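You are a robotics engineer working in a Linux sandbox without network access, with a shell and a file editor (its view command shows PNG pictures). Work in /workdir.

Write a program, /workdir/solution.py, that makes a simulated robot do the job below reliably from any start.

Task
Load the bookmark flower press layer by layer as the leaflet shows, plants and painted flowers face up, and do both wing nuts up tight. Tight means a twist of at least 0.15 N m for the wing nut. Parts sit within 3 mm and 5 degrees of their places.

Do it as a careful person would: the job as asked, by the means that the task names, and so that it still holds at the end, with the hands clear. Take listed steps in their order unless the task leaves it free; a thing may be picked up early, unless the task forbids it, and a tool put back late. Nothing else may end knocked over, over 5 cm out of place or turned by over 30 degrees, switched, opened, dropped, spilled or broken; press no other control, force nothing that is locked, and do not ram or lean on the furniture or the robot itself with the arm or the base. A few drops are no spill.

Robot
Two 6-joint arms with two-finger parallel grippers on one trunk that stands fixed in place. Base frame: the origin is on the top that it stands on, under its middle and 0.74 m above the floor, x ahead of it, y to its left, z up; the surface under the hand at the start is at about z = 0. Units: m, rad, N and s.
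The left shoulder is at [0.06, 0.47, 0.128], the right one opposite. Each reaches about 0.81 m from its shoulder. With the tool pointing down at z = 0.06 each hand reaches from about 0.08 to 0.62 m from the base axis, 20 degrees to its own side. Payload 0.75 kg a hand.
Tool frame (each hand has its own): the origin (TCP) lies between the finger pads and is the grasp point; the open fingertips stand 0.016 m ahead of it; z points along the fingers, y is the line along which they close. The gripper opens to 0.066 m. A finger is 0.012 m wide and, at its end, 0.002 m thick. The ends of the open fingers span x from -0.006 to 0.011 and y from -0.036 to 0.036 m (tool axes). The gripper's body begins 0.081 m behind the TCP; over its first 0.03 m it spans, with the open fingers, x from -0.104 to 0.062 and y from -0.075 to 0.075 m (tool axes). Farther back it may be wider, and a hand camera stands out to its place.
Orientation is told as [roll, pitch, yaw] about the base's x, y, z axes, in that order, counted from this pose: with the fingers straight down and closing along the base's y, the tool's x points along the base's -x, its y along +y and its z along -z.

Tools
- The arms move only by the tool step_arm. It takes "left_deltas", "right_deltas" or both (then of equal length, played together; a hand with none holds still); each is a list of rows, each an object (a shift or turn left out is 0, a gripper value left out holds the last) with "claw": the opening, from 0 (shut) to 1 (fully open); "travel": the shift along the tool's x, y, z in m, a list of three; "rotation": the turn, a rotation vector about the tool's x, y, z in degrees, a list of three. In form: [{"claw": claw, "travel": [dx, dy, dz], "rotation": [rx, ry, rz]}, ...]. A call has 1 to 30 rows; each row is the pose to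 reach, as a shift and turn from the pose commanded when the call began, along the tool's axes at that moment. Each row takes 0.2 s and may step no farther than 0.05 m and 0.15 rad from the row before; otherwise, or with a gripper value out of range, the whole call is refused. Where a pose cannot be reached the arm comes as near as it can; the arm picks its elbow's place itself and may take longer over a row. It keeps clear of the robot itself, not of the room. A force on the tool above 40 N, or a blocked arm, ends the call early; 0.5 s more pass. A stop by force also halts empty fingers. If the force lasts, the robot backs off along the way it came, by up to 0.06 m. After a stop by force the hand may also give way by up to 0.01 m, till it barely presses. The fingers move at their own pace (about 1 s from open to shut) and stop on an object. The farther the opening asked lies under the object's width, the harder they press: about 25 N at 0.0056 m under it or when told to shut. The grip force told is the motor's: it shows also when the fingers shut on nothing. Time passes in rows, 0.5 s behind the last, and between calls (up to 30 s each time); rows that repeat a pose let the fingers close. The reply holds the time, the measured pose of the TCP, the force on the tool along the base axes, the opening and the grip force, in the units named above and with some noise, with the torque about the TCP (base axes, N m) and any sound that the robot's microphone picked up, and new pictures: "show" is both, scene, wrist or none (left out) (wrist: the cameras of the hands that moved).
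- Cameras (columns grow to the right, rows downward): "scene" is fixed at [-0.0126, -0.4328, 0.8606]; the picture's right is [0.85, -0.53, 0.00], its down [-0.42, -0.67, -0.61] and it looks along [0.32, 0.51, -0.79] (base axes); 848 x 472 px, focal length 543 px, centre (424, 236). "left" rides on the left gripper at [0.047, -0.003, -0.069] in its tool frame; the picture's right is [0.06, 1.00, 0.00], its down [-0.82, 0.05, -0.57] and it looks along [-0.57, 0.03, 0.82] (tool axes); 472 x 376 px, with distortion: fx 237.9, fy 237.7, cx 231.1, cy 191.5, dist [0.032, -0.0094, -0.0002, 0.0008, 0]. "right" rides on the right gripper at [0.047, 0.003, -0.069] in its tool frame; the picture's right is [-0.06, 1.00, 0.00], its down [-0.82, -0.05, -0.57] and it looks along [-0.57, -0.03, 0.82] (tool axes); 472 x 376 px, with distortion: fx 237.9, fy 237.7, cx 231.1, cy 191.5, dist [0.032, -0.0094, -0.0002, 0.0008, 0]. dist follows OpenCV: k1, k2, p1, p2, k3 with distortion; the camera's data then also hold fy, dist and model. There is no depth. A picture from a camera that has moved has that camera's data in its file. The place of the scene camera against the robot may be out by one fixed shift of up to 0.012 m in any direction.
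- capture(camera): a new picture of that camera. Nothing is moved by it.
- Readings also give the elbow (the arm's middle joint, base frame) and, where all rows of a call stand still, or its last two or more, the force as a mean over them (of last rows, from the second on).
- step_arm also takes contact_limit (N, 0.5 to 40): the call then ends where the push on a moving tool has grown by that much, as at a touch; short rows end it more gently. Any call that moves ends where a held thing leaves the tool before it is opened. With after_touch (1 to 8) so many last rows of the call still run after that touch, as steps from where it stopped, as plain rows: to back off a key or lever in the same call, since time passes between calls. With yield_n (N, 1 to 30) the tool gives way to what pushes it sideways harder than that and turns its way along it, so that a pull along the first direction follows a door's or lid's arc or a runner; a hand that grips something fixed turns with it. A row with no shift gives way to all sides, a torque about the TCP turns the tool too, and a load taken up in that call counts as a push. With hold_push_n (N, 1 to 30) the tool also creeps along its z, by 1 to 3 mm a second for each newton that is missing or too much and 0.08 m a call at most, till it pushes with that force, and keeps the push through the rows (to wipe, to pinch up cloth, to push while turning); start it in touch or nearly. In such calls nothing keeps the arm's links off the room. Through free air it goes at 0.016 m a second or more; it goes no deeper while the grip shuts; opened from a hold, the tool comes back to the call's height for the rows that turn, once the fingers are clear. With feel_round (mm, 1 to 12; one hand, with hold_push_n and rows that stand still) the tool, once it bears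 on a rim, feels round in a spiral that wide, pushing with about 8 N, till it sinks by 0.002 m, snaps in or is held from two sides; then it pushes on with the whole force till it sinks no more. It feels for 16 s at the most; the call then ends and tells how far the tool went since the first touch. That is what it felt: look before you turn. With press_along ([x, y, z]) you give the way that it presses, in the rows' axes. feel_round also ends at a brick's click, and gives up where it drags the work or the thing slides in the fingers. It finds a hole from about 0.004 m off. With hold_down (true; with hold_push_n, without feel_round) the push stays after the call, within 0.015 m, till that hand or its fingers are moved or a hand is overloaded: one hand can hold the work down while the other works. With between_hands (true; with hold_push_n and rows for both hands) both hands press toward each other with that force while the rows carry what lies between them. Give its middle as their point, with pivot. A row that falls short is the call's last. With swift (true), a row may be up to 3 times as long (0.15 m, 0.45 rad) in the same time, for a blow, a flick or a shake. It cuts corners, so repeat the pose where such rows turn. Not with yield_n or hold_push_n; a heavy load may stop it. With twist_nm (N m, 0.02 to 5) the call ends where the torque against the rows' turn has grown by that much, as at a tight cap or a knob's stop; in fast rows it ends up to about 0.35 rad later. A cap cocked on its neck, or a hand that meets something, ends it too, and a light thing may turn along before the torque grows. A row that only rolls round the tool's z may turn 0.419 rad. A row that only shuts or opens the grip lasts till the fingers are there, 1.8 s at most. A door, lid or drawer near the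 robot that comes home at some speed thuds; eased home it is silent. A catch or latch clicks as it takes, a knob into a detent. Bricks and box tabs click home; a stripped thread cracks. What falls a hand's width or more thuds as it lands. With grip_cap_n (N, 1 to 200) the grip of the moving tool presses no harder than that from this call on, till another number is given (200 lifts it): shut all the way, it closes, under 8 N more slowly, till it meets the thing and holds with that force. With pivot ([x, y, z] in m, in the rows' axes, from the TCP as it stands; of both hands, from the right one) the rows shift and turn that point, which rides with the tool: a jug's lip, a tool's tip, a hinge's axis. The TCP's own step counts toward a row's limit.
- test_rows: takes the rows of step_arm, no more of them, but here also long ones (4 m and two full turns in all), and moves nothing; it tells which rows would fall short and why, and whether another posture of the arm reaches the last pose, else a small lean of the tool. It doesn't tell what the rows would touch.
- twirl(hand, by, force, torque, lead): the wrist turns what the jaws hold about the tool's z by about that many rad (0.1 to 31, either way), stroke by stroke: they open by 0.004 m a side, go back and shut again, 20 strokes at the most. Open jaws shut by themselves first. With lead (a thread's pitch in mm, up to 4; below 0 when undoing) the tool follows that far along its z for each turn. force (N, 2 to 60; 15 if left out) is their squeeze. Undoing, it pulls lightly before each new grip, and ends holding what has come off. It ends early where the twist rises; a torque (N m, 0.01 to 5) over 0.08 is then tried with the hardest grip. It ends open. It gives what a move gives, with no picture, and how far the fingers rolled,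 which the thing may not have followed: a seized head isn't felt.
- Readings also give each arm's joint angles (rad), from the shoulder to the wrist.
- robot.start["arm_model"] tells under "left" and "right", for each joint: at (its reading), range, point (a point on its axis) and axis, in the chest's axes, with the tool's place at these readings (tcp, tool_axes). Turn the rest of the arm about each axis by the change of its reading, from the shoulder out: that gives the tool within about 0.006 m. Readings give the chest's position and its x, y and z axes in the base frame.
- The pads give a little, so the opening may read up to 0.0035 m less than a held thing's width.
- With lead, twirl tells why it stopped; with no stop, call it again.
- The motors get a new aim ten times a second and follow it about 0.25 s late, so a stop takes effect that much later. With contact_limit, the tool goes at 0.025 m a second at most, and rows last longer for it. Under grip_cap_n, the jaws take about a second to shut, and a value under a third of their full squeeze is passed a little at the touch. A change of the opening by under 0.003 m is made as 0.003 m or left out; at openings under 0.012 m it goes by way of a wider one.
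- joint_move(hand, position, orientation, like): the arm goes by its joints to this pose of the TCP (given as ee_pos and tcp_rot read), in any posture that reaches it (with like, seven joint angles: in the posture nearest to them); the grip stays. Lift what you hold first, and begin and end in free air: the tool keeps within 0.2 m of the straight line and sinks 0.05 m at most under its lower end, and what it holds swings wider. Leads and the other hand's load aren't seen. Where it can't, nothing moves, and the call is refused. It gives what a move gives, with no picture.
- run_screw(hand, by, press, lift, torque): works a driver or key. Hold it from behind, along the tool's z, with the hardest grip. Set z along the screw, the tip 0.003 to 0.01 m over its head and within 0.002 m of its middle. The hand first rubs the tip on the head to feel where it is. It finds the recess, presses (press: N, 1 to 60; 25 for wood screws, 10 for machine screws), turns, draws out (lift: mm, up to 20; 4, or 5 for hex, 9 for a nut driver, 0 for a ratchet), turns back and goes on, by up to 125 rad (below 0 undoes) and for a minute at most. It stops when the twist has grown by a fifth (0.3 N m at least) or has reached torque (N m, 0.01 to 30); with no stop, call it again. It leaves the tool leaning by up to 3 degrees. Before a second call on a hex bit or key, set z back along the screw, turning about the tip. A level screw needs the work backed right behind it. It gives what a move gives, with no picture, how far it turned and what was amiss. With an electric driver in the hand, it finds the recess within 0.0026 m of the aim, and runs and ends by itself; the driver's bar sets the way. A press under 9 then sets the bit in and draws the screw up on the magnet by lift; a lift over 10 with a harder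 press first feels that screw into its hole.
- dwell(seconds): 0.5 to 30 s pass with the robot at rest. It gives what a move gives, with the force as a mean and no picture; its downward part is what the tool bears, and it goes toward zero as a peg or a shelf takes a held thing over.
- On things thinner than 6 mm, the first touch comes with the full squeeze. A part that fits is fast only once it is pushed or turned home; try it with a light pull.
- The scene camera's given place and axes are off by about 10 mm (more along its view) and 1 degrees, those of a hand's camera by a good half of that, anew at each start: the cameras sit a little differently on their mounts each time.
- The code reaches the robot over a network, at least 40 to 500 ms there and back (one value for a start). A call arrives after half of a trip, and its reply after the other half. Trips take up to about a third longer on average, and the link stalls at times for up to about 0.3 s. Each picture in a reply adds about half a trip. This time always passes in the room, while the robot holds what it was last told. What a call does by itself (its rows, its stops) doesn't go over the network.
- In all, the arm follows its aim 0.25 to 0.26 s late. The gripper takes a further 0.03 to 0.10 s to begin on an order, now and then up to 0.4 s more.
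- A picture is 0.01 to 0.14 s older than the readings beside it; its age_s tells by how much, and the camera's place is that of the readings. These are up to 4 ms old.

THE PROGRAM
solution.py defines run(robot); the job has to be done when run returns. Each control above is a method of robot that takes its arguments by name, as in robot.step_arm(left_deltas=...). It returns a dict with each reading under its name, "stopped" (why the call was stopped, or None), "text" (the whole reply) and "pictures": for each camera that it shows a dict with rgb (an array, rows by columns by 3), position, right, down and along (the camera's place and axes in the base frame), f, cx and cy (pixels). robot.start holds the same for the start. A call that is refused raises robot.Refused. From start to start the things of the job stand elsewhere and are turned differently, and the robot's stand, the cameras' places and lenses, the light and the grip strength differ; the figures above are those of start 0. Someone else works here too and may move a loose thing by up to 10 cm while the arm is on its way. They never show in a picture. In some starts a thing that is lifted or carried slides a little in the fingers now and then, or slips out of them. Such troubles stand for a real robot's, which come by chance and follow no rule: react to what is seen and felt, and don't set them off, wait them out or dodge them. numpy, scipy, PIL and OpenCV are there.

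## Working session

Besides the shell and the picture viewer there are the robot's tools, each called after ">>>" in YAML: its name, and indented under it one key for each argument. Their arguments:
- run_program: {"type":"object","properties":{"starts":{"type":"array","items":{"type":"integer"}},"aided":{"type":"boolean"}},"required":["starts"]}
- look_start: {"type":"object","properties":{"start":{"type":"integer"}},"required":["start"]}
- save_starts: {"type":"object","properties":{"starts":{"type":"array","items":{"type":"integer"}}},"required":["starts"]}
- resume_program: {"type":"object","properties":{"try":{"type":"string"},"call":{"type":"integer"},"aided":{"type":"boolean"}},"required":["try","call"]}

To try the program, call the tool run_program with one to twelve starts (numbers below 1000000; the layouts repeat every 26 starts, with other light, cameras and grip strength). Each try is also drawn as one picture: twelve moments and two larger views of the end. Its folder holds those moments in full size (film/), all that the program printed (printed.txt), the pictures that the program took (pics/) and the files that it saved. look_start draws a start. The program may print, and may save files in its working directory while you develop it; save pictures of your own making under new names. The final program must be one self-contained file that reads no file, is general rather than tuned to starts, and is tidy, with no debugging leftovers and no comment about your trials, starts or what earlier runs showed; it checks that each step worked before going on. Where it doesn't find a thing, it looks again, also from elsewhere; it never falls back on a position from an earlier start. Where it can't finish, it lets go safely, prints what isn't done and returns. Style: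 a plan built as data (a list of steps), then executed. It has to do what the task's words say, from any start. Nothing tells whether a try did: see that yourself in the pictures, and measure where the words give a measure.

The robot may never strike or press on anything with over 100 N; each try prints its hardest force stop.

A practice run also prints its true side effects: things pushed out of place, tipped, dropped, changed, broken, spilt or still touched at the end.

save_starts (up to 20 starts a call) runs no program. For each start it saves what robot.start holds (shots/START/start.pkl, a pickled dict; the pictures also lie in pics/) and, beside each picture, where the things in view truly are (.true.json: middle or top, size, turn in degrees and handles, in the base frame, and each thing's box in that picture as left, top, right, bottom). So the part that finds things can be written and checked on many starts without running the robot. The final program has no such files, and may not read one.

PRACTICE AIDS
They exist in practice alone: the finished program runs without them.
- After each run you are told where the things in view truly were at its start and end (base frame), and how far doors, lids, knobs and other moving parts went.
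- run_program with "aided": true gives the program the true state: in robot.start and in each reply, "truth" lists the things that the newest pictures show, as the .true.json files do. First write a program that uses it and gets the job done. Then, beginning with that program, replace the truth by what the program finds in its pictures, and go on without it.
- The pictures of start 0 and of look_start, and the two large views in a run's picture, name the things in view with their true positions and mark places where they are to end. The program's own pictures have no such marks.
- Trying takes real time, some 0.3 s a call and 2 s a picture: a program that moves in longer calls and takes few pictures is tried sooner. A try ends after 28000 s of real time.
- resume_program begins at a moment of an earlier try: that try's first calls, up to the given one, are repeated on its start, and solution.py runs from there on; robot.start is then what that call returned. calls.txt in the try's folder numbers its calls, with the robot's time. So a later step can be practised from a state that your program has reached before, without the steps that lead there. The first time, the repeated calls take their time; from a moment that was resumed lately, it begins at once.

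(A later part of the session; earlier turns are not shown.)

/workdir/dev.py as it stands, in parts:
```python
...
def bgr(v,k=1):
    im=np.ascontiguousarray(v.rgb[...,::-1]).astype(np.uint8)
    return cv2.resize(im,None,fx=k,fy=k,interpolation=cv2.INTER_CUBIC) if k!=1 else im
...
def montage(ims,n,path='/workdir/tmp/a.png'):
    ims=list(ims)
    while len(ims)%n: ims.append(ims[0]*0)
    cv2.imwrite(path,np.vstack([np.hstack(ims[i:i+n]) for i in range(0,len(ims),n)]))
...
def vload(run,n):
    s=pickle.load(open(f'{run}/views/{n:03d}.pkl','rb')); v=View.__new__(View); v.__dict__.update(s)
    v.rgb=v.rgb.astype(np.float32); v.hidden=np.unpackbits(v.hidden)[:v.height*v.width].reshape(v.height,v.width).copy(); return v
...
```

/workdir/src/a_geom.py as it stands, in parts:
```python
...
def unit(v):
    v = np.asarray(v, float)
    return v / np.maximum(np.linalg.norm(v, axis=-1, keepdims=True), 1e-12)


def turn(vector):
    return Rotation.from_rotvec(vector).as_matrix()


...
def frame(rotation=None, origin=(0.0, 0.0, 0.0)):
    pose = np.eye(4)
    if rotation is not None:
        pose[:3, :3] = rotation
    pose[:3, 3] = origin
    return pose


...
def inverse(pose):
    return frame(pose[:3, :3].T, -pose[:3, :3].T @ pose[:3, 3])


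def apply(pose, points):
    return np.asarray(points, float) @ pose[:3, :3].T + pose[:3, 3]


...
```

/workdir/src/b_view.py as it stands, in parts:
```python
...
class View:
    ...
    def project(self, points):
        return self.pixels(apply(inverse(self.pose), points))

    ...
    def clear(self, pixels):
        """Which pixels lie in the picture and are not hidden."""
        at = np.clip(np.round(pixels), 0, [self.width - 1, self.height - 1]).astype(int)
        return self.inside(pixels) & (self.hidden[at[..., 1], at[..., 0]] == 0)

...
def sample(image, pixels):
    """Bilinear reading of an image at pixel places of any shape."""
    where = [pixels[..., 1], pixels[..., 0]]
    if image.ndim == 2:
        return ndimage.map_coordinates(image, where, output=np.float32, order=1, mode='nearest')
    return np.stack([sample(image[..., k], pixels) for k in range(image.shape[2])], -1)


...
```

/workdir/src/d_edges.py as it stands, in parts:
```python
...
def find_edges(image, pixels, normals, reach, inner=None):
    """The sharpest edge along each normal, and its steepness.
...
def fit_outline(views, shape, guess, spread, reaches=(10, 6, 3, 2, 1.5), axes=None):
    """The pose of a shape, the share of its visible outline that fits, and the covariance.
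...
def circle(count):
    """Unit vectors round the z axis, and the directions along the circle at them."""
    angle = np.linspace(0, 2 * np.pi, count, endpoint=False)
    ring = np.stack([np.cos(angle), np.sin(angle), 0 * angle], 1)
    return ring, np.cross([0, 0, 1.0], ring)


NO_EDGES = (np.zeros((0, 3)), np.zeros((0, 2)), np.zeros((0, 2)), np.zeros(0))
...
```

```bash
cd /workdir && cat src/d_edges.py src/f_find.py
```

```text
# ---------------------------------------------------------------- fitting outlines

def normals_in(view, pose, points, along, outward):
    """Pixels of outline points (pose: the thing in the camera's frame) and the outward normals there."""
    pixels = view.pixels(apply(pose, points))
    tangent = unit(view.pixels(apply(pose, points + 1e-4 * along)) - pixels)
    normals = tangent[:, ::-1] * [1, -1]
    side = ((view.pixels(apply(pose, points + 1e-4 * outward)) - pixels) * normals).sum(1)
    return pixels, normals * np.where(side < 0, -1, 1)[:, None]


def find_edges(image, pixels, normals, reach, inner=None):
    """The sharpest edge along each normal, and its steepness.

    In a grey image only rises count. inner(colours) weighs the edges by what lies just inside them.
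    """
    offsets = np.arange(-reach - 3.0, reach + 3.01, 0.5)
    profile = sample(image, pixels[:, None] + offsets[None, :, None] * normals[:, None])
    rise = 2 * ndimage.gaussian_filter1d(profile, 1.2, axis=1, order=1)
    if image.ndim == 3:
        rise = np.linalg.norm(rise, axis=2) / np.sqrt(3)
    peaks = (rise[:, 5:-5] >= rise[:, 4:-6]) & (rise[:, 5:-5] >= rise[:, 6:-4])
    worth = peaks * rise[:, 5:-5] * (1 - 0.5 * (offsets[5:-5] / (reach + 1)) ** 2)
    if inner is not None:
        worth = worth * inner(profile[:, :-10])
    rows, best = np.arange(len(worth)), worth.argmax(1) + 5
    before, peak, after = rise[rows, best - 1], rise[rows, best], rise[rows, best + 1]
    between = np.clip((after - before) / np.maximum(2 * (2 * peak - before - after), 1e-6), -0.5, 0.5)
    return pixels + (offsets[best] + 0.5 * between)[:, None] * normals, worth.max(1)


def finger_outline(gap, side):
    """The corners of one finger's outline as its camera sees it, in the tool's frame."""
    corners = np.array([[0.01395, 0.01558, -0.014], [0.0083, 0.001, 0.016], [0.0083, 0.0, 0.016],
                        [-0.0019, 0.0, 0.016], [-0.01593, 0.00393, -0.024]])
    corners[:, 1] = (corners[:, 1] + gap / 2) * side
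    return corners


def finger_edges(gap, side):
    corners = finger_outline(gap, side)
    points, along, outward = [], [], []
    for start, count, out in ((0, 14, (1, 0, 0)), (2, 10, (0, -side, 0)), (3, 16, (0, -side, 0))):
        run = corners[start + 1] - corners[start]
        points.append(corners[start] + np.outer(np.linspace(0.15, 0.85, count), run))
        along.append(np.tile(unit(run), (count, 1)))
        outward.append(np.tile(out, (count, 1)))
    return [np.vstack(part).astype(float) for part in (points, along, outward)]


def hide_fingers(view, mount, gap):
    for side in (-1, 1):
        corners = finger_outline(gap, side)
        top = corners[1] + np.outer(np.linspace(2.4, 0, 8), corners[0] - corners[1])
        bottom = corners[3] + np.outer(np.linspace(0, 2.4, 8), corners[4] - corners[3])
        pixels = view.pixels(apply(inverse(mount), np.vstack([top, corners[2], bottom])))
        view.hide(np.vstack([pixels, [view.centre + [side * 900, 900]]]))


def fit_mount(shots, told):
    """The camera's true frame in the tool's, from (view, finger gap) pairs; its covariance; the share that fits."""
    spread = np.array([0.008, 0.008, 0.012, 0.012, 0.012, 0.012])
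    models = [(view, finger_edges(gap, side)) for view, gap in shots for side in (-1, 1)]

    def fitted(mount, found, width):
        def errors(pose):
            return np.concatenate([((view.pixels(apply(inverse(pose), model[0])) - spots) * normals).sum(1)[good]
                                   for (view, model), (spots, normals, good) in zip(models, found)])
        mount, cover = robust_fit(errors, mount, nudged, POSE_STEPS, width, lambda p: difference(p, told) / spread)
        return mount, cover, errors(mount)

    found = []
    shifts = np.stack(np.meshgrid(np.arange(-70, 71, 2), np.arange(-70, 71, 2)), -1).reshape(-1, 1, 2)
    for view, model in models:
        pixels, normals = normals_in(view, inverse(told), *model)
        light = np.clip(cv2.GaussianBlur(view.rgb.max(2), (0, 0), 1.0), 45, 85)
        score = (sample(light, pixels + shifts + 3 * normals) - sample(light, pixels + shifts - 3 * normals)).sum(1)
        found.append((pixels + shifts[score.argmax()], normals, np.ones(len(pixels), bool)))
    mount, cover, error = fitted(told, found, [50, 20, 8, 4])
    for reach in (6, 4, 2, 2):
        found = []
        for view, model in models:
            pixels, normals = normals_in(view, inverse(mount), *model)
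            light = view.rgb.max(2)
            spots, rise = find_edges(np.minimum(light, 95) if reach > 2 else light, pixels, normals, reach)
            found.append((spots, normals, (rise > 6) & view.inside(spots)))
        mount, cover, error = fitted(mount, found, [reach / 4] * 2)
    return mount, cover, float((np.abs(error) < 0.8).sum()) / (40 * len(models))


def fit_outline(views, shape, guess, spread, reaches=(10, 6, 3, 2, 1.5), axes=None):
    """The pose of a shape, the share of its visible outline that fits, and the covariance.

    spread says how far the guess may be out, along and about the given axes (the mat's, if left out).
    """
    basis = np.kron(np.eye(2), np.eye(3) if axes is None else axes[:3, :3])
    pose, cover, error, shown = guess, np.diag(np.square(spread)), np.zeros(0), 0
    for reach in reaches:
        found = [shape.find(view, pose, reach) for view in views]
        weights = np.concatenate([part[3] for part in found])
        shown = len(weights)
        if np.count_nonzero(weights) < 10:
            return pose, 0.0, cover

        def errors(state):
            return weights * np.concatenate([((view.project(apply(state, points)) - spots) * normals).sum(1)
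                                             for view, (points, spots, normals, _) in zip(views, found)])
        pose, cover = robust_fit(errors, pose, nudged, POSE_STEPS, [reach / 3, reach / 4],
                                 lambda p: difference(p, guess) @ basis / spread)
        error = errors(pose)[weights > 0] / np.sqrt(weights[weights > 0])
    return pose, float((np.abs(error) < 0.8).sum()) / max(shown, 30), cover


def circle(count):
    """Unit vectors round the z axis, and the directions along the circle at them."""
    angle = np.linspace(0, 2 * np.pi, count, endpoint=False)
    ring = np.stack([np.cos(angle), np.sin(angle), 0 * angle], 1)
    return ring, np.cross([0, 0, 1.0], ring)


NO_EDGES = (np.zeros((0, 3)), np.zeros((0, 2)), np.zeros((0, 2)), np.zeros(0))


class Flat:
    """A flat part with holes. Its frame: the middle of the top face, x along it, z up."""

    half, height, holes = np.zeros(2), 0.0, np.zeros((1, 3))

    def corners(self):
        return np.array([[x * self.half[0], y * self.half[1], z] for z in (0, -self.height)
                         for x, y in ((-1, -1), (1, -1), (1, 1), (-1, 1))])

    def mouths(self):
        """Where the bolts go in."""
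        return self.holes - [0, 0, self.height]

    def rim(self, eye, points, along, outward):
        """Edge points with their weights; a wall that shows too narrow to be told apart counts by its middle."""
        sight = eye - points
        depth = np.linalg.norm(np.cross(sight, along), axis=1) * np.linalg.norm(sight, axis=1)
        wall = self.height * (sight * outward).sum(1) / depth
        narrow = (wall > 0) & (wall < 0.008)
        return points - np.outer(narrow, [0, 0, self.height / 2]), along, outward, np.where(wall < 0.001, 1.0, 0.4)

    def hide(self, view, pose, margin=3):
        corners = self.corners()
        points = apply(pose, (corners[:, None, None] + (corners[:, None] - corners[:, None, None])
                              * np.linspace(0, 1, 7)[:, None]).reshape(-1, 3))
        points = points[apply(inverse(view.pose), points)[:, 2] > 0.015]
        if len(points) > 2:
            view.hide(cv2.convexHull(view.project(points).astype(np.float32))[:, 0], margin)

    def find(self, view, pose, reach):
        """The outline points that show, where their edges are found, the normals, and weights (0: no edge)."""
        seen = inverse(view.pose) @ pose
        face = view.pixels(apply(seen, self.face()))
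        points, along, outward, weight = self.edges(inverse(seen)[:3, 3])
        pixels, normals = normals_in(view, seen, points, along, outward)
        shown = view.clear(pixels + 2 * normals) & view.clear(pixels - 2 * normals)
        shown &= apply(seen, points)[:, 2] > 0.02
        if view.clear(face).sum() < 12 or shown.sum() < 12:
            return NO_EDGES
        colour = np.median(sample(view.rgb, face[view.clear(face)]), 0)

        def like_top(colours):
            tint = np.linalg.norm(unit(colours + 10) - unit(colour + 10), axis=-1)
            shade = np.minimum(colours.sum(-1) / (colour.sum() + 1), 0.85) / 0.85
            return np.exp(-(tint / 0.12) ** 2) * shade ** 3

        spots, rise = find_edges(view.rgb, pixels[shown], normals[shown], reach, like_top)
        return points[shown], spots, normals[shown], weight[shown] * np.clip(rise / 12, 0, 1) * (rise > 3)


class Slab(Flat):
    """A board or a sheet."""

    def __init__(self, length, width, height, drilled=True):
        self.half = np.array([length, width]) / 2
        self.height = height
        self.holes = np.array([[-HOLE_SPAN / 2, 0, 0], [HOLE_SPAN / 2, 0, 0]])
        self.drilled = drilled

    def face(self):
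        x, y = np.meshgrid(np.linspace(-0.92, 0.92, 60), np.linspace(-0.85, 0.85, 15))
        return np.stack([x.ravel() * self.half[0], y.ravel() * self.half[1], 0 * x.ravel()], 1)

    def edges(self, eye):
        """Outline points seen from eye: places, directions along and outward, and how sharply each is defined."""
        parts = []
        for axis, count in ((0, 16), (1, 44)):
            for sign in (-1, 1):
                along, outward = np.eye(3)[1 - axis], sign * np.eye(3)[axis]
                points = np.outer(np.linspace(-1, 1, count) * (self.half[1 - axis] - 0.004), along)
                points += outward * self.half[axis]
                parts.append(self.rim(eye, points, np.tile(along, (count, 1)), np.tile(outward, (count, 1))))
        ring, along = circle(20)
        for hole in self.holes if self.drilled else ():
            parts.append((hole + HOLE_RADIUS * ring, along, -ring, np.ones(20)))
        return [np.concatenate(part) for part in zip(*parts)]


class Washer(Flat):
    half, height, bore = np.array([0.01, 0.01]), 0.002, 0.0035

    def face(self):
        return np.vstack([radius * circle(24)[0] for radius in (0.0055, 0.008)])

    def edges(self, eye):
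        ring, along = circle(48)
        parts = [self.rim(eye, self.half[0] * ring, along, ring),
                 (self.bore * ring[::2], along[::2], -ring[::2], np.ones(24))]
        return [np.concatenate(part) for part in zip(*parts)]


HOLE_SPAN = 0.166
HOLE_RADIUS = 0.0038
STRIP = Slab(0.19, 0.054, 0.004)
BOARD = Slab(0.2, 0.058, 0.012)
BASE = Slab(0.2, 0.058, 0.014, drilled=False)
WASHER = Washer()
BASE_TOP = MAT_TOP + BASE.height
BOLT_TOP = 0.068


def greyness(rgb):
    return np.exp(-((rgb.max(-1) - rgb.min(-1)) / (rgb.max(-1) + 10) / 0.2) ** 2)


class Bolts:
    """The bright upper parts of both bolts, in the frame of the base."""

    RADIUS, TIP_RADIUS, CHAMFER, BRIGHT_FROM = 0.003, 0.0021, 0.0009, 0.044

    def __init__(self, stack_top):
        self.heights = np.arange(BOLT_TOP - 0.0015, max(stack_top + 0.002, self.BRIGHT_FROM), -0.0012) - BASE_TOP
        self.tips = BASE.holes + [0, 0, BOLT_TOP - BASE_TOP]

    def shafts(self):
        return BASE.holes[:, None] + np.outer(self.heights, [0, 0, 1.0])

    def find(self, view, pose, reach):
        seen = inverse(view.pose) @ pose
        eye, parts = inverse(seen)[:3, 3], [NO_EDGES]
        ring, along = circle(24)
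        for tip, shaft in zip(self.tips, self.shafts()):
            depth = apply(seen, tip)[2]
            if depth < 0.03:
                continue
            radius = view.focal[0] * self.RADIUS / depth
            side = unit(np.cross([0, 0, 1.0], eye - tip))
            outward = np.repeat([side, -side], len(shaft), 0)
            lines = [(np.vstack([shaft, shaft]) + self.RADIUS * outward, np.tile([0, 0, 1.0], (len(outward), 1)),
                      outward, view.rgb, greyness, min(reach, radius))]
            if radius > 3.5:
                away = ring @ (tip - eye) / (eye - tip)[2]
                far = away > 0.3 * away.max()
                crest = np.where(away[:, None] > 1, self.TIP_RADIUS * ring, self.RADIUS * ring - [0, 0, self.CHAMFER])
                lines.append((tip + crest[far], along[far], ring[far], view.rgb, greyness, min(reach, 0.5 * radius)))
                lines.append((tip + self.TIP_RADIUS * ring[~far], along[~far], ring[~far], -view.rgb.min(2), None,
                              min(reach, 0.3 * radius)))
            for points, run, out, image, inner, span in lines:
                pixels, normals = normals_in(view, seen, points, run, out)
                shown = view.clear(pixels + 2 * normals) & view.clear(pixels - 2 * normals)
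                if shown.any():
                    spots, rise = find_edges(image, pixels[shown], normals[shown], np.ceil(2 * span) / 2, inner)
                    parts.append((points[shown], spots, normals[shown], np.clip(rise / 12, 0, 1) * (rise > 3)))
        return [np.concatenate(part) for part in zip(*parts)]


# ---------------------------------------------------------------- finding parts

SHAPES = {'card': STRIP, 'pansy sheet': STRIP, 'blotter': STRIP, 'fern sheet': STRIP,
          'top board': BOARD, 'base': BASE, 'washer': WASHER}
RAIL_TOP = 0.017


class Part:
    """A thing that was seen: what it is, its pose over the mat, and the picture that showed it."""

    def __init__(self, kind, pose, view):
        self.kind, self.pose, self.view = kind, pose, view
        self.shape = SHAPES[kind]


def materials(rgb):
    """Masks of what the colours may be made of."""
    shape = rgb.shape[:-1]
    hsv = cv2.cvtColor(np.asarray(rgb, np.float32).reshape(-1, 1, 3) / 255, cv2.COLOR_RGB2HSV).reshape(*shape, 3)
    hue, colour, light = hsv[..., 0], hsv[..., 1], hsv[..., 2]

    def hues(low, high):
        return (hue - low) % 360 < high - low

    return {'ground': is_mat(rgb) | (is_table(rgb) & (colour > 0.1) & (colour < 0.4)),
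            'wood': hues(20, 42) & (colour > 0.28) & (colour < 0.7) & (light > 0.3),
            'pink': hues(310, 370) & (colour > 0.14) & (colour < 0.42) & (light > 0.45),
            'white': (colour < 0.15) & (light > 0.55),
            'grey': (colour < 0.22) & (light > 0.25),
            'green': hues(75, 150) & (colour > 0.28),
            'violet': hues(250, 345) & (colour > 0.42) & (light > 0.3),
            'paint': (hues(-15, 14) | hues(45, 65)) & (colour > 0.6) & (light > 0.4)}


class Plan:
    """A picture laid out flat at one height, as seen from above."""

    def __init__(self, view, z, step, reach):
        height = view.pose[2, 3] - z
        self.middle = view.pose[:2, 3] + 0.8 * height * view.pose[:2, 2]
        self.step, self.size = step, 2 * int(min(reach, 2.2 * height) / step)
        self.spots = self.place(np.stack(np.meshgrid(*[np.arange(self.size)] * 2), -1))
        points = np.concatenate([self.spots, np.full((self.size, self.size, 1), z)], -1)
        pixels = view.project(points).astype(np.float32)
        self.rgb = cv2.remap(view.rgb, pixels[..., 0], pixels[..., 1], cv2.INTER_LINEAR)
        self.clear = view.clear(pixels) & (apply(inverse(view.pose), points)[..., 2] > 0.02)
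        self.clear &= np.linalg.norm(self.spots - view.pose[:2, 3], axis=-1) < 2.6 * height

    def place(self, cells):
        return self.middle + (np.asarray(cells) - self.size / 2) * self.step

    def oblongs(self, evidence, half):
        """Places and yaws of oblongs of this size; evidence is above zero on them and below it on the ground."""
        image = np.dstack([evidence, np.maximum(evidence, 0)]).astype(np.float32) * self.clear[..., None]
        inner = tuple(int(n) | 1 for n in 2 * half / self.step)
        outer = tuple(n + 2 * int(0.008 / self.step) for n in inner)
        best, yaws = np.zeros(evidence.shape, np.float32), np.zeros(evidence.shape)
        for yaw in range(0, 180, 5):
            matrix = cv2.getRotationMatrix2D((self.size / 2, self.size / 2), yaw, 1)
            turned = cv2.warpAffine(image, matrix, evidence.shape)
            inside = cv2.boxFilter(turned, -1, inner, normalize=False, borderType=cv2.BORDER_CONSTANT)
            around = cv2.boxFilter(turned[..., 1], -1, outer, normalize=False, borderType=cv2.BORDER_CONSTANT)
            score = (inside[..., 0] - 1.5 * (around - inside[..., 1])) / np.prod(inner)
            score = cv2.warpAffine(score, matrix, evidence.shape, flags=cv2.WARP_INVERSE_MAP | cv2.INTER_LINEAR)
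            yaws[score > best] = np.radians(yaw)
            best = np.maximum(best, score)
        found = []
        while best.max() > 0.25 and len(found) < 5:
            at = np.unravel_index(best.argmax(), best.shape)
            found.append((*self.spots[at], yaws[at]))
            local = (self.spots - self.spots[at]) @ turn([0, 0, yaws[at]])[:2, :2]
            best[(np.abs(local) < half * [1.7, 1.5]).all(-1)] = 0
        return found


def shares_on(view, points):
    """How much of the points shows, and the shares of the materials there."""
    pixels = view.project(points)
    shown = view.clear(pixels) & (apply(inverse(view.pose), points)[:, 2] > 0.02)
    masks = materials(sample(view.rgb, pixels))
    return shown.mean(), {name: (mask & shown).sum() / max(shown.sum(), 1) for name, mask in masks.items()}


def slab_kind(view, pose):
    """What a slab is, told by its face; None where too little of it shows."""
    shown, share = shares_on(view, apply(pose, STRIP.face()))
    if shown < 0.5:
        return None
    if share['pink'] > 0.75:
        return 'blotter'
    if share['white'] > 0.35 and max(share['green'], share['violet']) > 0.04:
        return 'fern sheet' if share['green'] > share['violet'] else 'pansy sheet'
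    if share['wood'] > 0.5 and share['paint'] > 0.05:
        return 'top board'
    return 'card' if share['wood'] > 0.8 else None


def has_bolts(view, pose, stack_top):
    """Whether a slab at this pose has the bolts standing on it."""
    press = flat_frame(*pose[:2, 3], BASE_TOP, yaw_of(pose))
    looks = [shares_on(view, apply(press, shaft)) for shaft in Bolts(stack_top).shafts()]
    return any(shown > 0.5 and share['grey'] > 0.6 for shown, share in looks)


def fit_lying(views, shape, guess):
    """The pose of a flat part that lies still, laid level where it is so, and the share of its outline that fits."""
    pose, share, cover = fit_outline(views, shape, guess, np.array([0.01, 0.01, 0.008, 0.08, 0.08, 0.1]))
    levels = np.array([RAIL_TOP, MAT_TOP, 0.0]) + shape.height
    level = levels[np.abs(levels - pose[2, 3]).argmin()]
    if abs(level - pose[2, 3]) < 0.002 + 3 * np.sqrt(cover[2, 2]):
        eye = views[0].pose[:3, 3]
        middle = eye + (pose[:3, 3] - eye) * (level - eye[2]) / (pose[2, 3] - eye[2])
        flat, flat_share, _ = fit_outline(views, shape, flat_frame(*middle, yaw_of(pose)),
                                          np.array([0.005, 0.005, 1e-5, 1e-4, 1e-4, 0.05]), (5, 3, 2, 1.5))
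        if flat_share > share - 0.08:
            return flat, flat_share
    return pose, share


def slab_guesses(view, z):
    plan = Plan(view, z, 0.002, 0.42)
    masks = materials(plan.rgb)
    faces = (masks['wood'] | masks['paint'], masks['pink'], masks['white'] | masks['green'] | masks['violet'])
    return [flat_frame(x, y, z, yaw) for face in faces
            for x, y, yaw in plan.oblongs(1.0 * face - (masks['ground'] & ~face), STRIP.half + 0.001)]


def find_slabs(view):
    """The boards and sheets that lie loose in a picture."""
    parts = []
    for guess in slab_guesses(view, 0.02):
        kind = slab_kind(view, guess)
        if kind is None:
            continue
        if kind == 'card':
            pose, share, _ = fit_outline([view], BASE, shifted(guess, [0, 0, BASE_TOP - guess[2, 3]]), ON_MAT)
            if share > 0.5 and has_bolts(view, pose, BASE_TOP):
                parts.append(Part('base', pose, view))
                continue
        pose, share = fit_lying([view], SHAPES[kind], guess)
        if share > 0.6 and -0.002 < pose[2, 3] < 0.06 and slab_kind(view, pose) == kind:
            parts.append(Part(kind, pose, view))
    return parts


ON_MAT = np.array([0.01, 0.01, 1e-5, 1e-4, 1e-4, 0.1])


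def find_washers(view):
    plan = Plan(view, RAIL_TOP, 0.001, 0.25)
    grey = np.float32(materials(plan.rgb)['grey'] & ~is_table(plan.rgb) & plan.clear)
    radius = np.hypot(*np.meshgrid(*[np.arange(-16, 17)] * 2))
    face, around = (radius > 4) & (radius < 8.6), (radius > 12) & (radius < 16)
    score = cv2.filter2D(grey, -1, np.float32(face / face.sum() - around / around.sum()))
    parts = []
    for _ in range(6):
        at = np.unravel_index(score.argmax(), score.shape)
        if score[at] < 0.55:
            break
        score[np.linalg.norm(plan.spots - plan.spots[at], axis=-1) < 0.015] = 0
        pose, share = fit_lying([view], WASHER, flat_frame(*plan.spots[at], RAIL_TOP, 0))
        if share > 0.6 and -0.004 < pose[2, 3] < 0.06:
            parts.append(Part('washer', pose, view))
    return parts
```

```bash
cd /workdir && cat exp/e6.py; cat exp/e5.py; cat runs/010_start3/trace.txt; ls runs/010_start3 runs/010_start3/views; cat dev.py v.py
```

```text
def run(robot):
    job=load_state(robot,'/workdir/runs/009_start3/state_8.pkl')
    rig=job.rig; arm=rig.arms['left']
    def log(tag):
        trace(tag,'lag',(arm.aim-arm.joints)*1e3,'q',(arm.joints-q0)*1e3,'p',(arm.pose[:3,3]-p0)*1e3)
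    for rep in range(2):
        arm.go(tool_at((-.015,.083+.02*rep,.1),-np.pi/2)); q0=arm.joints; p0=arm.pose[:3,3]
        for k in range(10):
            rig.call('dwell',seconds=.5); log('dwell')
        for k in range(8):
            arm.send([arm.aim]); log('still')
        rig.call('dwell',seconds=10); log('dwell10')
        rig.call('dwell',seconds=10); log('dwell10')
    for h,c in (('left',(.222-.375,.072,.013)),('right',(.224-.375,-.099,.015))):
        arm=rig.arms[h]; job.use(arm)
        for head,lean,z in((0,0,.05),(1.2,0,.05),(-1.2,0,.05),(-arm.side*2.2,0,.05),(-arm.side*1.2,.5,.04),(0,.5,.04),(0,-.4,.07)):
            T=tool_at(np.array(c)+[0,0,z],head,lean)
            T=shifted(T,.015*np.array([np.cos(head),np.sin(head),0]))
            if arm.slack(T)>.1 and job.clearance(arm,T,.066)>.01:
                arm.over_to(T,claw=.066)
    job.rest(arm)
    L,R=rig.arms['left'],rig.arms['right']
    R.over_to(tool_at((-.12,-.1,.08),0))
    L.over_to(tool_at((-.1,.15,.14),-np.pi/2,.8)); trace('R',R.pose.ravel().tolist())
    pickle.dump((R.pose,R.gap),open('R.pkl','wb'))

def run(robot):
    job=Loader(robot)
    job.survey()
    for k,(kind,end) in enumerate([('card',0),('pansy sheet',0),('blotter',0),('card',0),('fern sheet',0),('blotter',0),('top board',0),('washer',-1),('washer',1)]):
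        trace('=== STEP',kind)
        job.lay(kind,end)
        show_truth('press',kind)
        save_state(job,k)
c214 t418 dwell lag [  1.3 -34.6   0.5  -0.5  -2.7  -4.1] q [ 0.047 -0.739  0.241  0.004  0.499  0.023] p [-0.102  0.1    0.3  ]
c215 t420 dwell lag [  1.7 -32.7  -1.9  -1.7  -0.5  -3.5] q [-0.4 -2.6  2.7  1.3 -1.7 -0.6] p [-0.199  0.196  0.505]
c216 t421 dwell lag [  1.7 -32.5  -1.3  -1.7  -1.4  -3.5] q [-0.4 -2.8  2.   1.3 -0.8 -0.6] p [-0.2    0.196  0.804]
c217 t423 dwell lag [  1.7 -31.9  -2.   -1.7  -1.3  -3.5] q [-0.4 -3.4  2.7  1.3 -0.9 -0.5] p [-0.3  0.3  0.9]
c218 t424 dwell lag [  0.9 -30.6  -3.5  -0.1   0.2  -4.6] q [ 0.4 -4.7  4.3 -0.4 -2.4  0.6] p [-0.4  0.3  1.1]
c219 t425 dwell lag [  1.  -30.2  -3.6  -0.1  -0.2  -4.5] q [ 0.3 -5.1  4.4 -0.3 -2.   0.4] p [-0.4  0.4  1.3]
c220 t427 dwell lag [  0.6 -30.6  -2.9  -0.1  -0.4  -4.9] q [ 0.7 -4.7  3.7 -0.4 -1.7  0.8] p [-0.5  0.2  1.3]
c221 t428 dwell lag [  1.1 -29.3  -4.5  -1.4   1.4  -4.3] q [ 0.2 -6.1  5.3  0.9 -3.6  0.2] p [-0.5  0.2  1.5]
c222 t430 dwell lag [  1.2 -28.8  -4.6  -1.4   1.   -4.1] q [ 0.1 -6.5  5.4  0.9 -3.2  0.1] p [-0.5  0.3  1.7]
c223 t431 dwell lag [  1.1 -28.5  -4.7  -1.4   0.9  -4.3] q [ 0.3 -6.8  5.5  0.9 -3.1  0.2] p [-0.6  0.3  1.8]
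c224 t432 still lag [  1.1 -28.3  -4.1  -1.4   0.   -4.2] q [ 0.3 -7.   4.8  0.9 -2.2  0.2] p [-0.6  0.3  2.1]
c225 t434 still lag [  1.1 -28.2  -3.9  -1.4  -0.3  -4.2] q [ 0.3 -7.1  4.6  0.9 -1.9  0.2] p [-0.6  0.3  2.2]
c226 t435 still lag [  1.1 -28.1  -3.4  -1.4  -0.9  -4.2] q [ 0.3 -7.2  4.2  0.9 -1.3  0.1] p [-0.6  0.3  2.4]
c227 t436 still lag [  1.3 -27.4  -4.2  -2.    0.   -3.9] q [ 0.  -7.9  5.   1.6 -2.2 -0.2] p [-0.6  0.3  2.5]
c228 t437 still lag [  0.7 -26.4  -5.6  -0.4   1.7  -4.8] q [ 0.6 -8.9  6.4 -0.1 -3.9  0.8] p [-0.6  0.3  2.6]
c229 t438 still lag [  0.8 -25.5  -6.8  -0.4   2.   -4.8] q [ 0.6 -9.8  7.6 -0.1 -4.2  0.7] p [-0.7  0.5  2.7]
c230 t439 still lag [  0.8 -25.5  -6.6  -0.4   1.7  -4.8] q [ 0.6 -9.9  7.4 -0.1 -3.9  0.7] p [-0.7  0.5  2.8]
c231 t440 still lag [  0.8 -25.4  -6.4  -0.4   1.4  -4.8] q [ 0.6 -9.9  7.1 -0.1 -3.6  0.7] p [-0.7  0.5  2.9]
c232 t451 dwell10 lag [  1.1 -23.1  -5.9  -1.7   0.2  -3.1] q [  0.2 -12.3   6.7   1.3  -2.4  -0.9] p [-0.8  0.5  4.2]
c233 t462 dwell10 lag [  1.6 -21.3  -6.2  -2.2   1.   -2.6] q [ -0.3 -14.    6.9   1.8  -3.2  -1.5] p [-0.6  0.5  5. ]
c235 t465 dwell lag [  0.  -34.   -0.6   0.1  -1.3  -1.1] q [-0.1 -0.9  0.9  0.   0.1 -0.1] p [-0.102  0.199  0.199]
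c236 t466 dwell lag [ -0.  -33.3  -1.1   0.1  -1.6  -1.1] q [-0.  -1.6  1.3  0.   0.3 -0.1] p [-0.205  0.299  0.399]
c237 t468 dwell lag [  0.1 -33.   -1.3   0.1  -1.7  -1. ] q [-0.2 -2.   1.6  0.   0.4 -0.2] p [-0.205  0.398  0.498]
c238 t469 dwell lag [ -0.5 -31.4  -3.3   1.7  -0.   -2. ] q [ 0.5 -3.5  3.5 -1.6 -1.3  0.9] p [-0.306  0.508  0.681]
c239 t471 dwell lag [ -0.2 -30.4  -4.2   1.1   0.7  -1.5] q [ 0.1 -4.5  4.5 -0.9 -2.   0.4] p [-0.305  0.605  0.883]
c240 t472 dwell lag [ -0.2 -29.7  -4.6   1.1   0.5  -1.5] q [ 0.2 -5.2  4.9 -0.9 -1.8  0.4] p [-0.4  0.7  1.1]
c241 t474 dwell lag [ -0.7 -29.3  -4.    1.1  -0.6  -2. ] q [ 0.6 -5.6  4.3 -0.9 -0.7  0.8] p [-0.6  0.6  1.5]
c242 t475 dwell lag [ -0.5 -28.9  -4.3   1.1  -0.7  -1.8] q [ 0.5 -6.   4.6 -0.9 -0.6  0.7] p [-0.6  0.7  1.6]
c243 t476 dwell lag [ -0.7 -28.5  -4.2   1.   -1.2  -2. ] q [ 0.6 -6.4  4.5 -0.9 -0.1  0.8] p [-0.7  0.7  1.8]
c244 t478 dwell lag [ -0.6 -28.1  -4.3   1.   -1.5  -1.8] q [ 0.5 -6.8  4.5 -0.9  0.3  0.7] p [-0.7  0.8  2. ]
c245 t479 still lag [ -0.7 -28.3  -3.7   1.8  -1.3  -2.1] q [ 0.6 -6.6  3.9 -1.7  0.   0.9] p [-0.5  0.7  2.1]
c246 t480 still lag [ -0.7 -28.2  -3.5   1.8  -1.6  -2.1] q [ 0.6 -6.7  3.7 -1.7  0.3  0.9] p [-0.5  0.7  2.2]
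c247 t481 still lag [ -0.7 -28.1  -3.3   1.8  -1.9  -2.1] q [ 0.6 -6.8  3.5 -1.7  0.6  0.9] p [-0.5  0.7  2.3]
c248 t483 still lag [ -0.  -26.6  -5.1   0.5  -0.   -1.2] q [-0.  -8.3  5.3 -0.4 -1.2  0.1] p [-0.5  0.8  2.5]
c249 t484 still lag [ -0.  -26.5  -4.9   0.5  -0.3  -1.2] q [-0.  -8.4  5.1 -0.4 -1.   0.1] p [-0.5  0.8  2.6]
c250 t485 still lag [ -0.1 -25.9  -5.5   0.5  -0.3  -1.2] q [ 0.  -9.   5.8 -0.4 -1.   0.1] p [-0.6  0.9  2.7]
c251 t486 still lag [ -0.1 -25.9  -5.3   0.5  -0.6  -1.2] q [ 0.  -9.1  5.5 -0.4 -0.7  0.1] p [-0.6  0.9  2.8]
c252 t487 still lag [ -0.1 -25.8  -5.1   0.5  -0.9  -1.2] q [ 0.  -9.1  5.3 -0.4 -0.4  0.1] p [-0.6  0.9  2.9]
c253 t498 dwell10 lag [ -0.1 -22.1  -7.2   0.7   0.3  -1.3] q [  0.  -12.9   7.4  -0.6  -1.6   0.2] p [-0.7  1.1  4.1]
c254 t509 dwell10 lag [ -0.4 -19.9  -7.7   1.7   0.7  -1.9] q [  0.4 -15.    8.   -1.5  -2.    0.7] p [-0.7  1.1  5. ]
c255 t514 v1 look left n 1348 surprise [-0.108 -0.318  0.176  0.542  0.694 -0.751] odd 1 tool [-139.8   71.1   64.3]
c256 t518 v2 look left n 1667 surprise [ 0.3 -0.1 -0.   1.  -0.2  1.4] odd 1 tool [-147.8   84.2   66.4]
c257 t525 v3 look left n 1508 surprise [-0.   0.1 -0.2 -0.4  0.9  0.2] odd 0 tool [-146.9   57.6   65.7]
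c258 t529 v4 look left n 736 surprise [ 0.3 -0.1  0.2  0.9 -0.8 -1.1] odd 1 tool [-162.1   60.5   63.2]
c259 t534 v5 look left n 993 surprise [-0.3  0.2  0.1 -1.3  1.5  0.3] odd 1 tool [-144.8   58.6   54.9]
c260 t538 v6 look left n 1218 surprise [ 0.4  0.1 -0.2  1.   1.3  0.4] odd 1 tool [-138.1   71.5   53.8]
c261 t543 v7 look left n 1217 surprise [-0.5 -0.3  0.1  0.2 -1.2  0.6] odd 1 tool [-137.7   71.7   83.9]
c263 t550 v8 look right n 1448 surprise [ 0.   0.2  0.3  1.5 -0.2  0.6] odd 0 tool [-135.4  -97.5   65.5]
c264 t554 v9 look right n 1620 surprise [ 0.101 -0.294 -0.318 -0.092  0.145  0.015] odd 1 tool [-145.2  -84.6   66. ]
c265 t561 v10 look right n 1691 surprise [ 0.2  0.6 -0.  -1.5 -0.2 -1.7] odd 4 tool [-144.1 -111.1   66.2]
c267 t570 v11 look right n 733 surprise [-0.058 -0.52   0.025 -0.417  0.008  0.13 ] odd 1 tool [-160.2  -86.2   65.6]
c268 t575 v12 look right n 862 surprise [ 0.2  0.2  0.1  1.2 -0.6  0.9] odd 1 tool [-145.4  -84.5   57.1]
c269 t580 v13 look right n 1324 surprise [-0.1 -0.2 -0.1  0.2  1.8  1.1] odd 1 tool [-135.   -98.9   54.3]
c270 t584 v14 look right n 1431 surprise [-0.1  0.1  0.1 -0.1  1.8  0. ] odd 1 tool [-134.5  -99.7   85.8]
c272 t591 v15 look right n 1745 surprise [ 0.1  0.3  0.2 -1.3 -0.5 -0.1] odd 2 tool [-120.9 -100.7   76.4]
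c273 t596 v16 look left n 892 surprise [ 0.3 -0.1 -0.1  0.  -0.9 -1.8] odd 1 tool [-99.3 150.  139.5]
c273 t596 R [-0.9999960352560313, 0.00046530661736720577, -0.0027772219880649023, -0.12125219363047479, 0.0004893715804200718, 0.9999622886794409, -0.008670740131825283, -0.10090801166499005, 0.0027730827025953834, -0.00867206484807419, -0.9999585517928208, 0.07565891576302021, 0.0, 0.0, 0.0, 1.0]
runs/010_start3:
R.pkl
calls.txt
film
film.png
joints.txt
pics
printed.txt
solution.py
trace.txt
views

runs/010_start3/views:
001.pkl
002.pkl
003.pkl
004.pkl
005.pkl
006.pkl
007.pkl
008.pkl
009.pkl
010.pkl
011.pkl
012.pkl
013.pkl
014.pkl
015.pkl
016.pkl
import glob,pickle,json,os
for f in sorted(glob.glob('/workdir/src/[a-w]_*.py')): exec(compile(open(f).read(),f,'exec'))
np.set_printoptions(precision=4,suppress=True,linewidth=170)
def load(path):
    p=json.load(open(path[:-4]+'.json')); p['rgb']=cv2.imread(path)[...,::-1]; return View(p)
def bgr(v,k=1):
    im=np.ascontiguousarray(v.rgb[...,::-1]).astype(np.uint8)
    return cv2.resize(im,None,fx=k,fy=k,interpolation=cv2.INTER_CUBIC) if k!=1 else im
def dots(im,pts,col=(0,0,255),k=1,r=0):
    for p in np.reshape(pts,(-1,2)):
        if np.abs(p).max()<5000: cv2.circle(im,tuple(np.round((p+.5)*k-.5).astype(int)),r,col,-1)
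    return im
def montage(ims,n,path='/workdir/tmp/a.png'):
    ims=list(ims)
    while len(ims)%n: ims.append(ims[0]*0)
    cv2.imwrite(path,np.vstack([np.hstack(ims[i:i+n]) for i in range(0,len(ims),n)]))
def rectify(v,z,x0,x1,y0,y1,res):
    X,Y=np.meshgrid(np.arange(x1,x0,-res),np.arange(y1,y0,-res),indexing='ij')
    px=v.project(np.stack([X,Y,X*0+z],-1)).astype(np.float32)
    return cv2.remap(bgr(v),px[...,0],px[...,1],cv2.INTER_CUBIC)
SPREAD=np.array([.02,.02,.02,.08,.08,.08])
def tool(r,h): return frame(Rotation.from_euler('xyz',r[h+'_tcp_rot']).as_matrix()@TOOL_DOWN,r[h+'_ee_pos'])
MATY={0:.035,20:.035,14:.085,19:.085,22:.085}
def matpose(s): return flat_frame(.375,MATY.get(s%26,-.015),0,0)
NOM=[(STRIP,flat_frame(x,y,.021,np.pi/2)) for x in(-.1,-.005,.09) for y in(-.255,.255)]+[(BASE,flat_frame(-.015,0,.022,np.pi/2)),(BOARD,flat_frame(.095,0,.02,np.pi/2))]
DEBUG['offline']=True
def vload(run,n):
    s=pickle.load(open(f'{run}/views/{n:03d}.pkl','rb')); v=View.__new__(View); v.__dict__.update(s)
    v.rgb=v.rgb.astype(np.float32); v.hidden=np.unpackbits(v.hidden)[:v.height*v.width].reshape(v.height,v.width).copy(); return v
def lastrun(s=None): return sorted(glob.glob('/workdir/runs/*_start%s'%('*' if s is None else s)))[-1]
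def allviews():
    out=[]
    for s in pickle.load(open('/workdir/tmp/V.pkl','rb')):
        v=View.__new__(View); v.__dict__.update(s); v.rgb=v.rgb.astype(np.float32); out.append(v)
    return out
def show(run,ns,k=1.3,n=3):
    ims=[]
    for i in ns:
        im=bgr(vload(run,i),k); cv2.putText(im,str(i),(5,20),0,.7,(0,0,255),2); ims.append(im)
    montage(ims,n)
import sys
from dev import *
run=glob.glob('/workdir/runs/'+sys.argv[1]+'*')[0]; ns=[int(a) for a in sys.argv[2:]]
show(run,ns,1.3 if len(ns)>4 else 1.8,3 if len(ns)>4 else min(2,len(ns)))
```

```bash
cd /workdir && cat > t.py <<'E'
from dev import *
run='/workdir/runs/010_start3'
ims=[]
for i in range(1,15):
    v=vload(run,i)
    c=np.array((.222-.375,.072,.013) if i<8 else (.224-.375,-.099,.015))
    p=v.project(c); k=4
    M=np.array([[k,0,200-k*p[0]],[0,k,200-k*p[1]]])
    im=cv2.warpAffine(bgr(v),M,(400,400),flags=cv2.INTER_CUBIC); cv2.putText(im,str(i),(5,20),0,.7,(0,0,255),2); ims.append(im)
montage(ims,5)
E
python t.py
```

```text
(no output)
```

View /workdir/tmp/a.png

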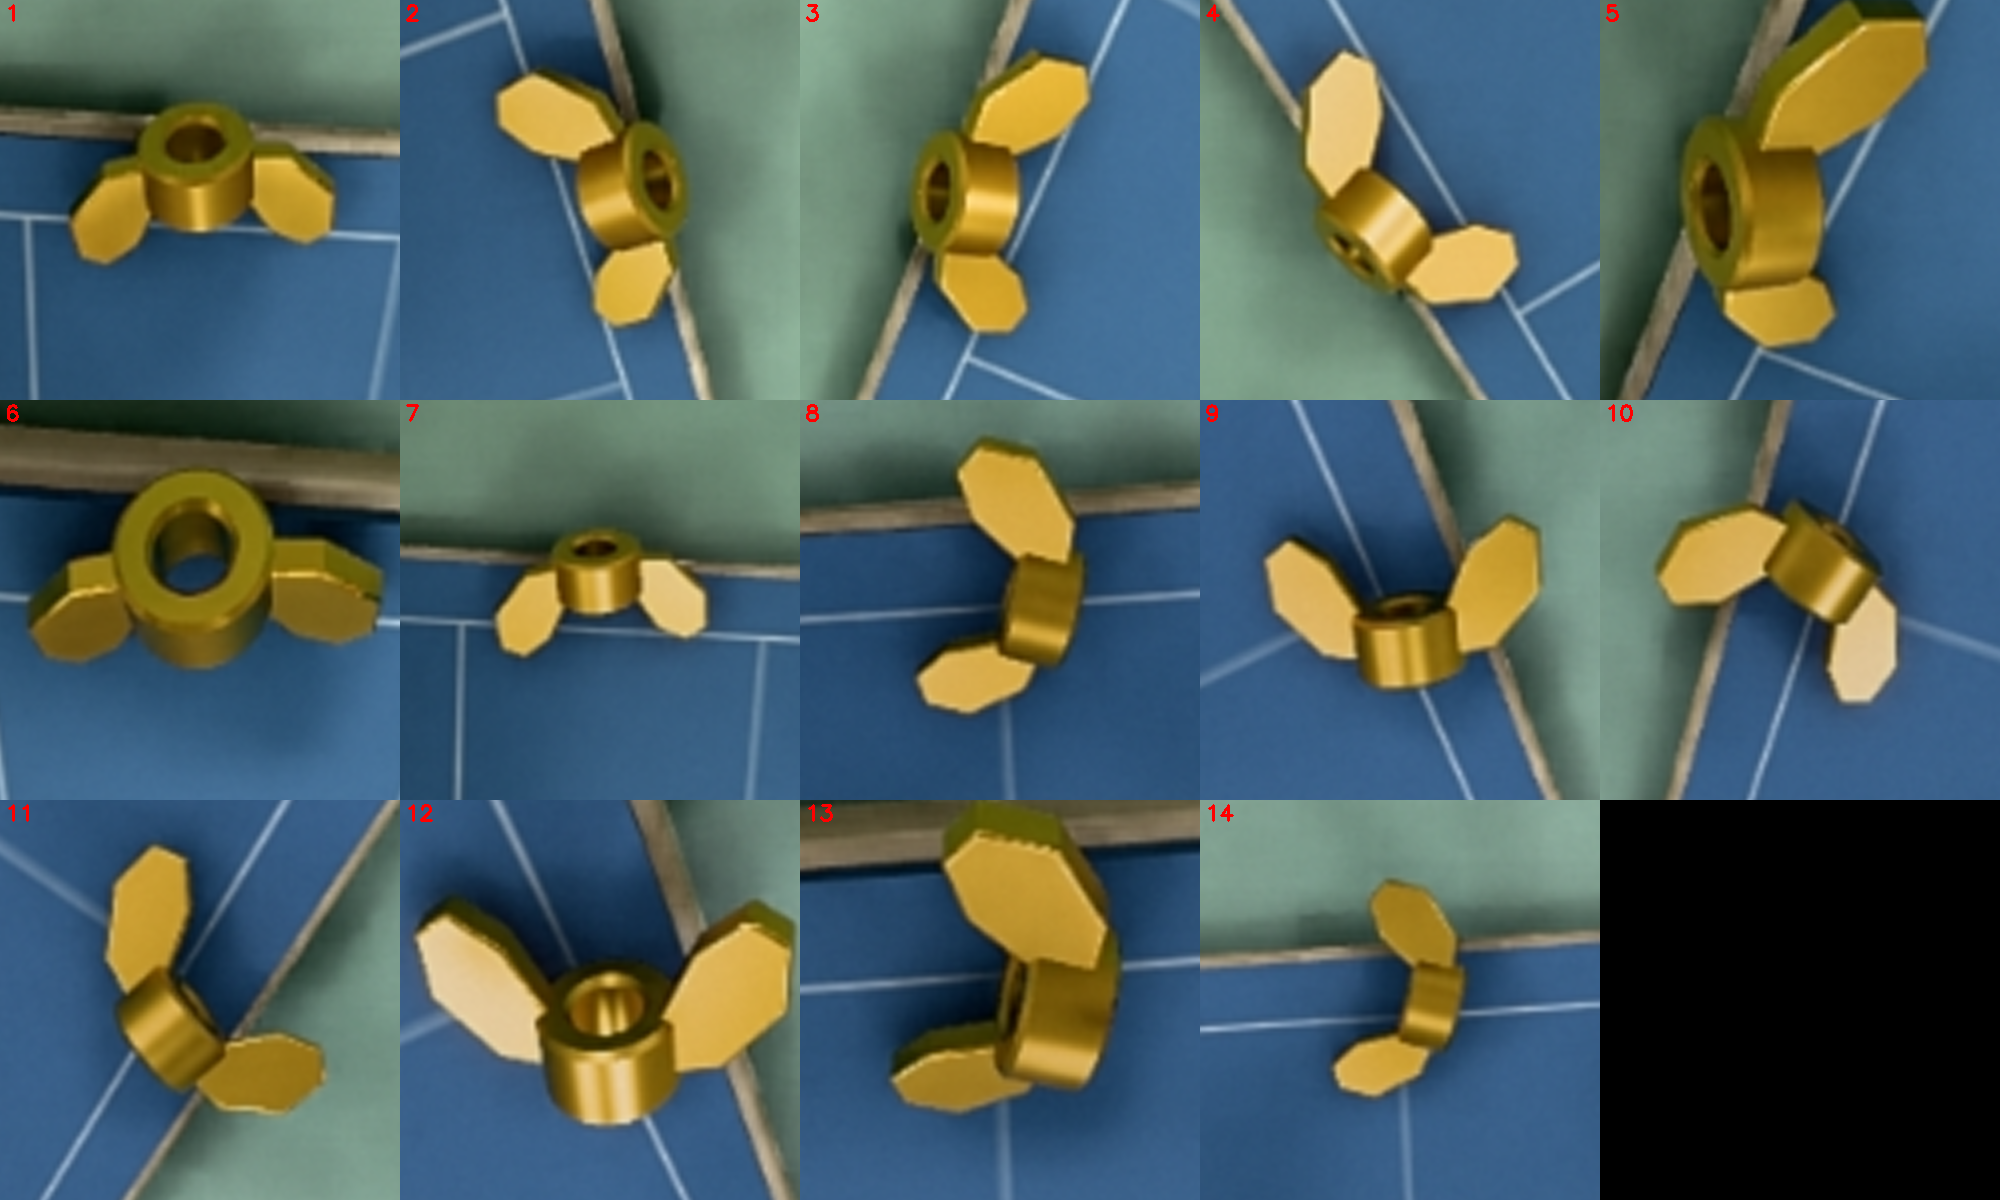

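```bash
cd /workdir && cat > src/e_nut.py <<'E'


def brassiness(rgb):
    return (rgb[..., 0] - rgb[..., 2]) / (rgb[..., 0] + rgb[..., 2] + 20.0)


class WingNut:
    """A hub with two wings. Its frame: the middle of the hub's underside, x along the wings, z up the bore."""

    def __init__(self, hub=((0.0066, 0.0), (0.0068, 0.0004), (0.006, 0.008)), wing=(0.0103, 0.0098, 0.0087, 0.005, 0.87, 0.0024, 0.0)):
        ring = circle(24)[0]
        x, z, long, short, slope, thickness, phase = wing
        oval = circle(10)[0] @ turn([0, 0, phase]).T * [long, short, 0] @ turn([0, 0, slope]).T
        wing = np.array([(x + u, side * thickness / 2, z + v) for u, v, _ in oval for side in (-1, 1)])
        self.pieces = [np.vstack([ring * radius + [0, 0, z] for radius, z in hub]), wing, wing * [-1, 1, 1]]
        self.points = np.vstack(self.pieces)

    def outlines(self, view, pose):
        """For each convex piece the corners of its outline: as points of the nut, and as pixels."""
        seen = inverse(view.pose) @ pose
        for piece in self.pieces:
            pixels = view.pixels(apply(seen, piece))
            order = cv2.convexHull(pixels.astype(np.float32), returnPoints=False)[:, 0]
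            yield piece[order], pixels[order]

    def hide(self, view, pose, margin=3):
        for _, pixels in self.outlines(view, pose):
            view.hide(pixels, margin)

    def find(self, view, pose, reach):
        if apply(inverse(view.pose) @ pose, self.points)[:, 2].min() < 0.02:
            return NO_EDGES
        pieces = []
        for corners, pixels in self.outlines(view, pose):
            runs = np.roll(pixels, -1, 0) - pixels
            marks = np.r_[0, np.cumsum(np.linalg.norm(runs, axis=1))]
            steps = np.linspace(0, marks[-1], 40, endpoint=False) + marks[-1] / 80
            points = np.stack([np.interp(steps, marks, np.r_[column, column[0]]) for column in corners.T], 1)
            normals = unit(runs[:, ::-1] * [1, -1])
            pieces.append((points, normals[np.searchsorted(marks, steps) - 1], normals, (normals * pixels).sum(1)))
        points, normals = (np.vstack([piece[k] for piece in pieces]) for k in (0, 1))
        pixels = view.project(apply(pose, points))
        shown = view.clear(pixels + 2 * normals) & view.clear(pixels - 2 * normals)
        for _, _, sides, levels in pieces:
            shown &= ((pixels + 1.5 * normals) @ sides.T - levels).max(1) > 0.7
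        if shown.sum() < 12:
            return NO_EDGES
        spots, rise = find_edges(100 * brassiness(view.rgb), pixels[shown], normals[shown], reach)
        if reach < 2.5:
            spots, _ = find_edges(view.rgb, spots, normals[shown], 0.5)
        return points[shown], spots, normals[shown], np.clip(rise / 8, 0, 1) * (rise > 2)


NUT = WingNut()
E
cat > t.py <<'E'
from dev import *
from scipy.optimize import least_squares
run='/workdir/runs/010_start3'
V=[[vload(run,i) for i in r] for r in (range(1,8),range(8,15))]
def draw(v,shape,pose,k=5,size=400):
    p=v.project(apply(pose,[0,0,.007]))
    M=np.array([[k,0,size/2-k*p[0]],[0,k,size/2-k*p[1]]])
    im=cv2.warpAffine(bgr(v),M,(size,size),flags=cv2.INTER_CUBIC)
    for _,px in shape.outlines(v,pose):
        cv2.polylines(im,[np.round((px*k+M[:,2])*16).astype(np.int32)],True,(0,0,255),1,cv2.LINE_AA,4)
    return im
rots=Rotation.random(4000,random_state=0).as_matrix()
P=[]
for vs,c in zip(V,((.222-.375,.072,.013),(.224-.375,-.099,.015))):
    c=np.array(c); sc=0
    pts=np.vstack([NUT.points*.9+[0,0,.0007]])-[0,0,.0085]
    for v in vs:
        b=cv2.GaussianBlur(np.float32(brassiness(v.rgb)>.25),(0,0),1.5)
        sc=sc+sample(b,v.project(c+np.einsum('rij,pj->rpi',rots,pts)))[:,72:].mean(1)
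    best=None
    for i in np.argsort(-sc)[:8]:
        g=frame(rots[i],c-rots[i]@[0,0,.0085])
        pose,share,_=fit_outline(vs,NUT,g,np.array([.005]*3+[.3]*3),(12,8,6,3,2,2))
        if best is None or share>best[0]: best=share,pose
    print(best); P.append(best[1])
pickle.dump(P,open('tmp/nutP.pkl','wb'))
montage([draw(v,NUT,p,4) for vs,p in zip(V,P) for v in vs],5)
E
python t.py
```

```text
(0.18837675350701402, array([[-0.2693, -0.9514,  0.1491, -0.1558],
       [ 0.6409, -0.2926, -0.7097,  0.0782],
       [ 0.7188, -0.0955,  0.6886,  0.0051],
       [ 0.    ,  0.    ,  0.    ,  1.    ]]))
(0.14604810996563575, array([[ 0.6606,  0.7505, -0.0191, -0.1526],
       [-0.6385,  0.5482, -0.5402, -0.0966],
       [-0.395 ,  0.369 ,  0.8413,  0.0098],
       [ 0.    ,  0.    ,  0.    ,  1.    ]]))
```

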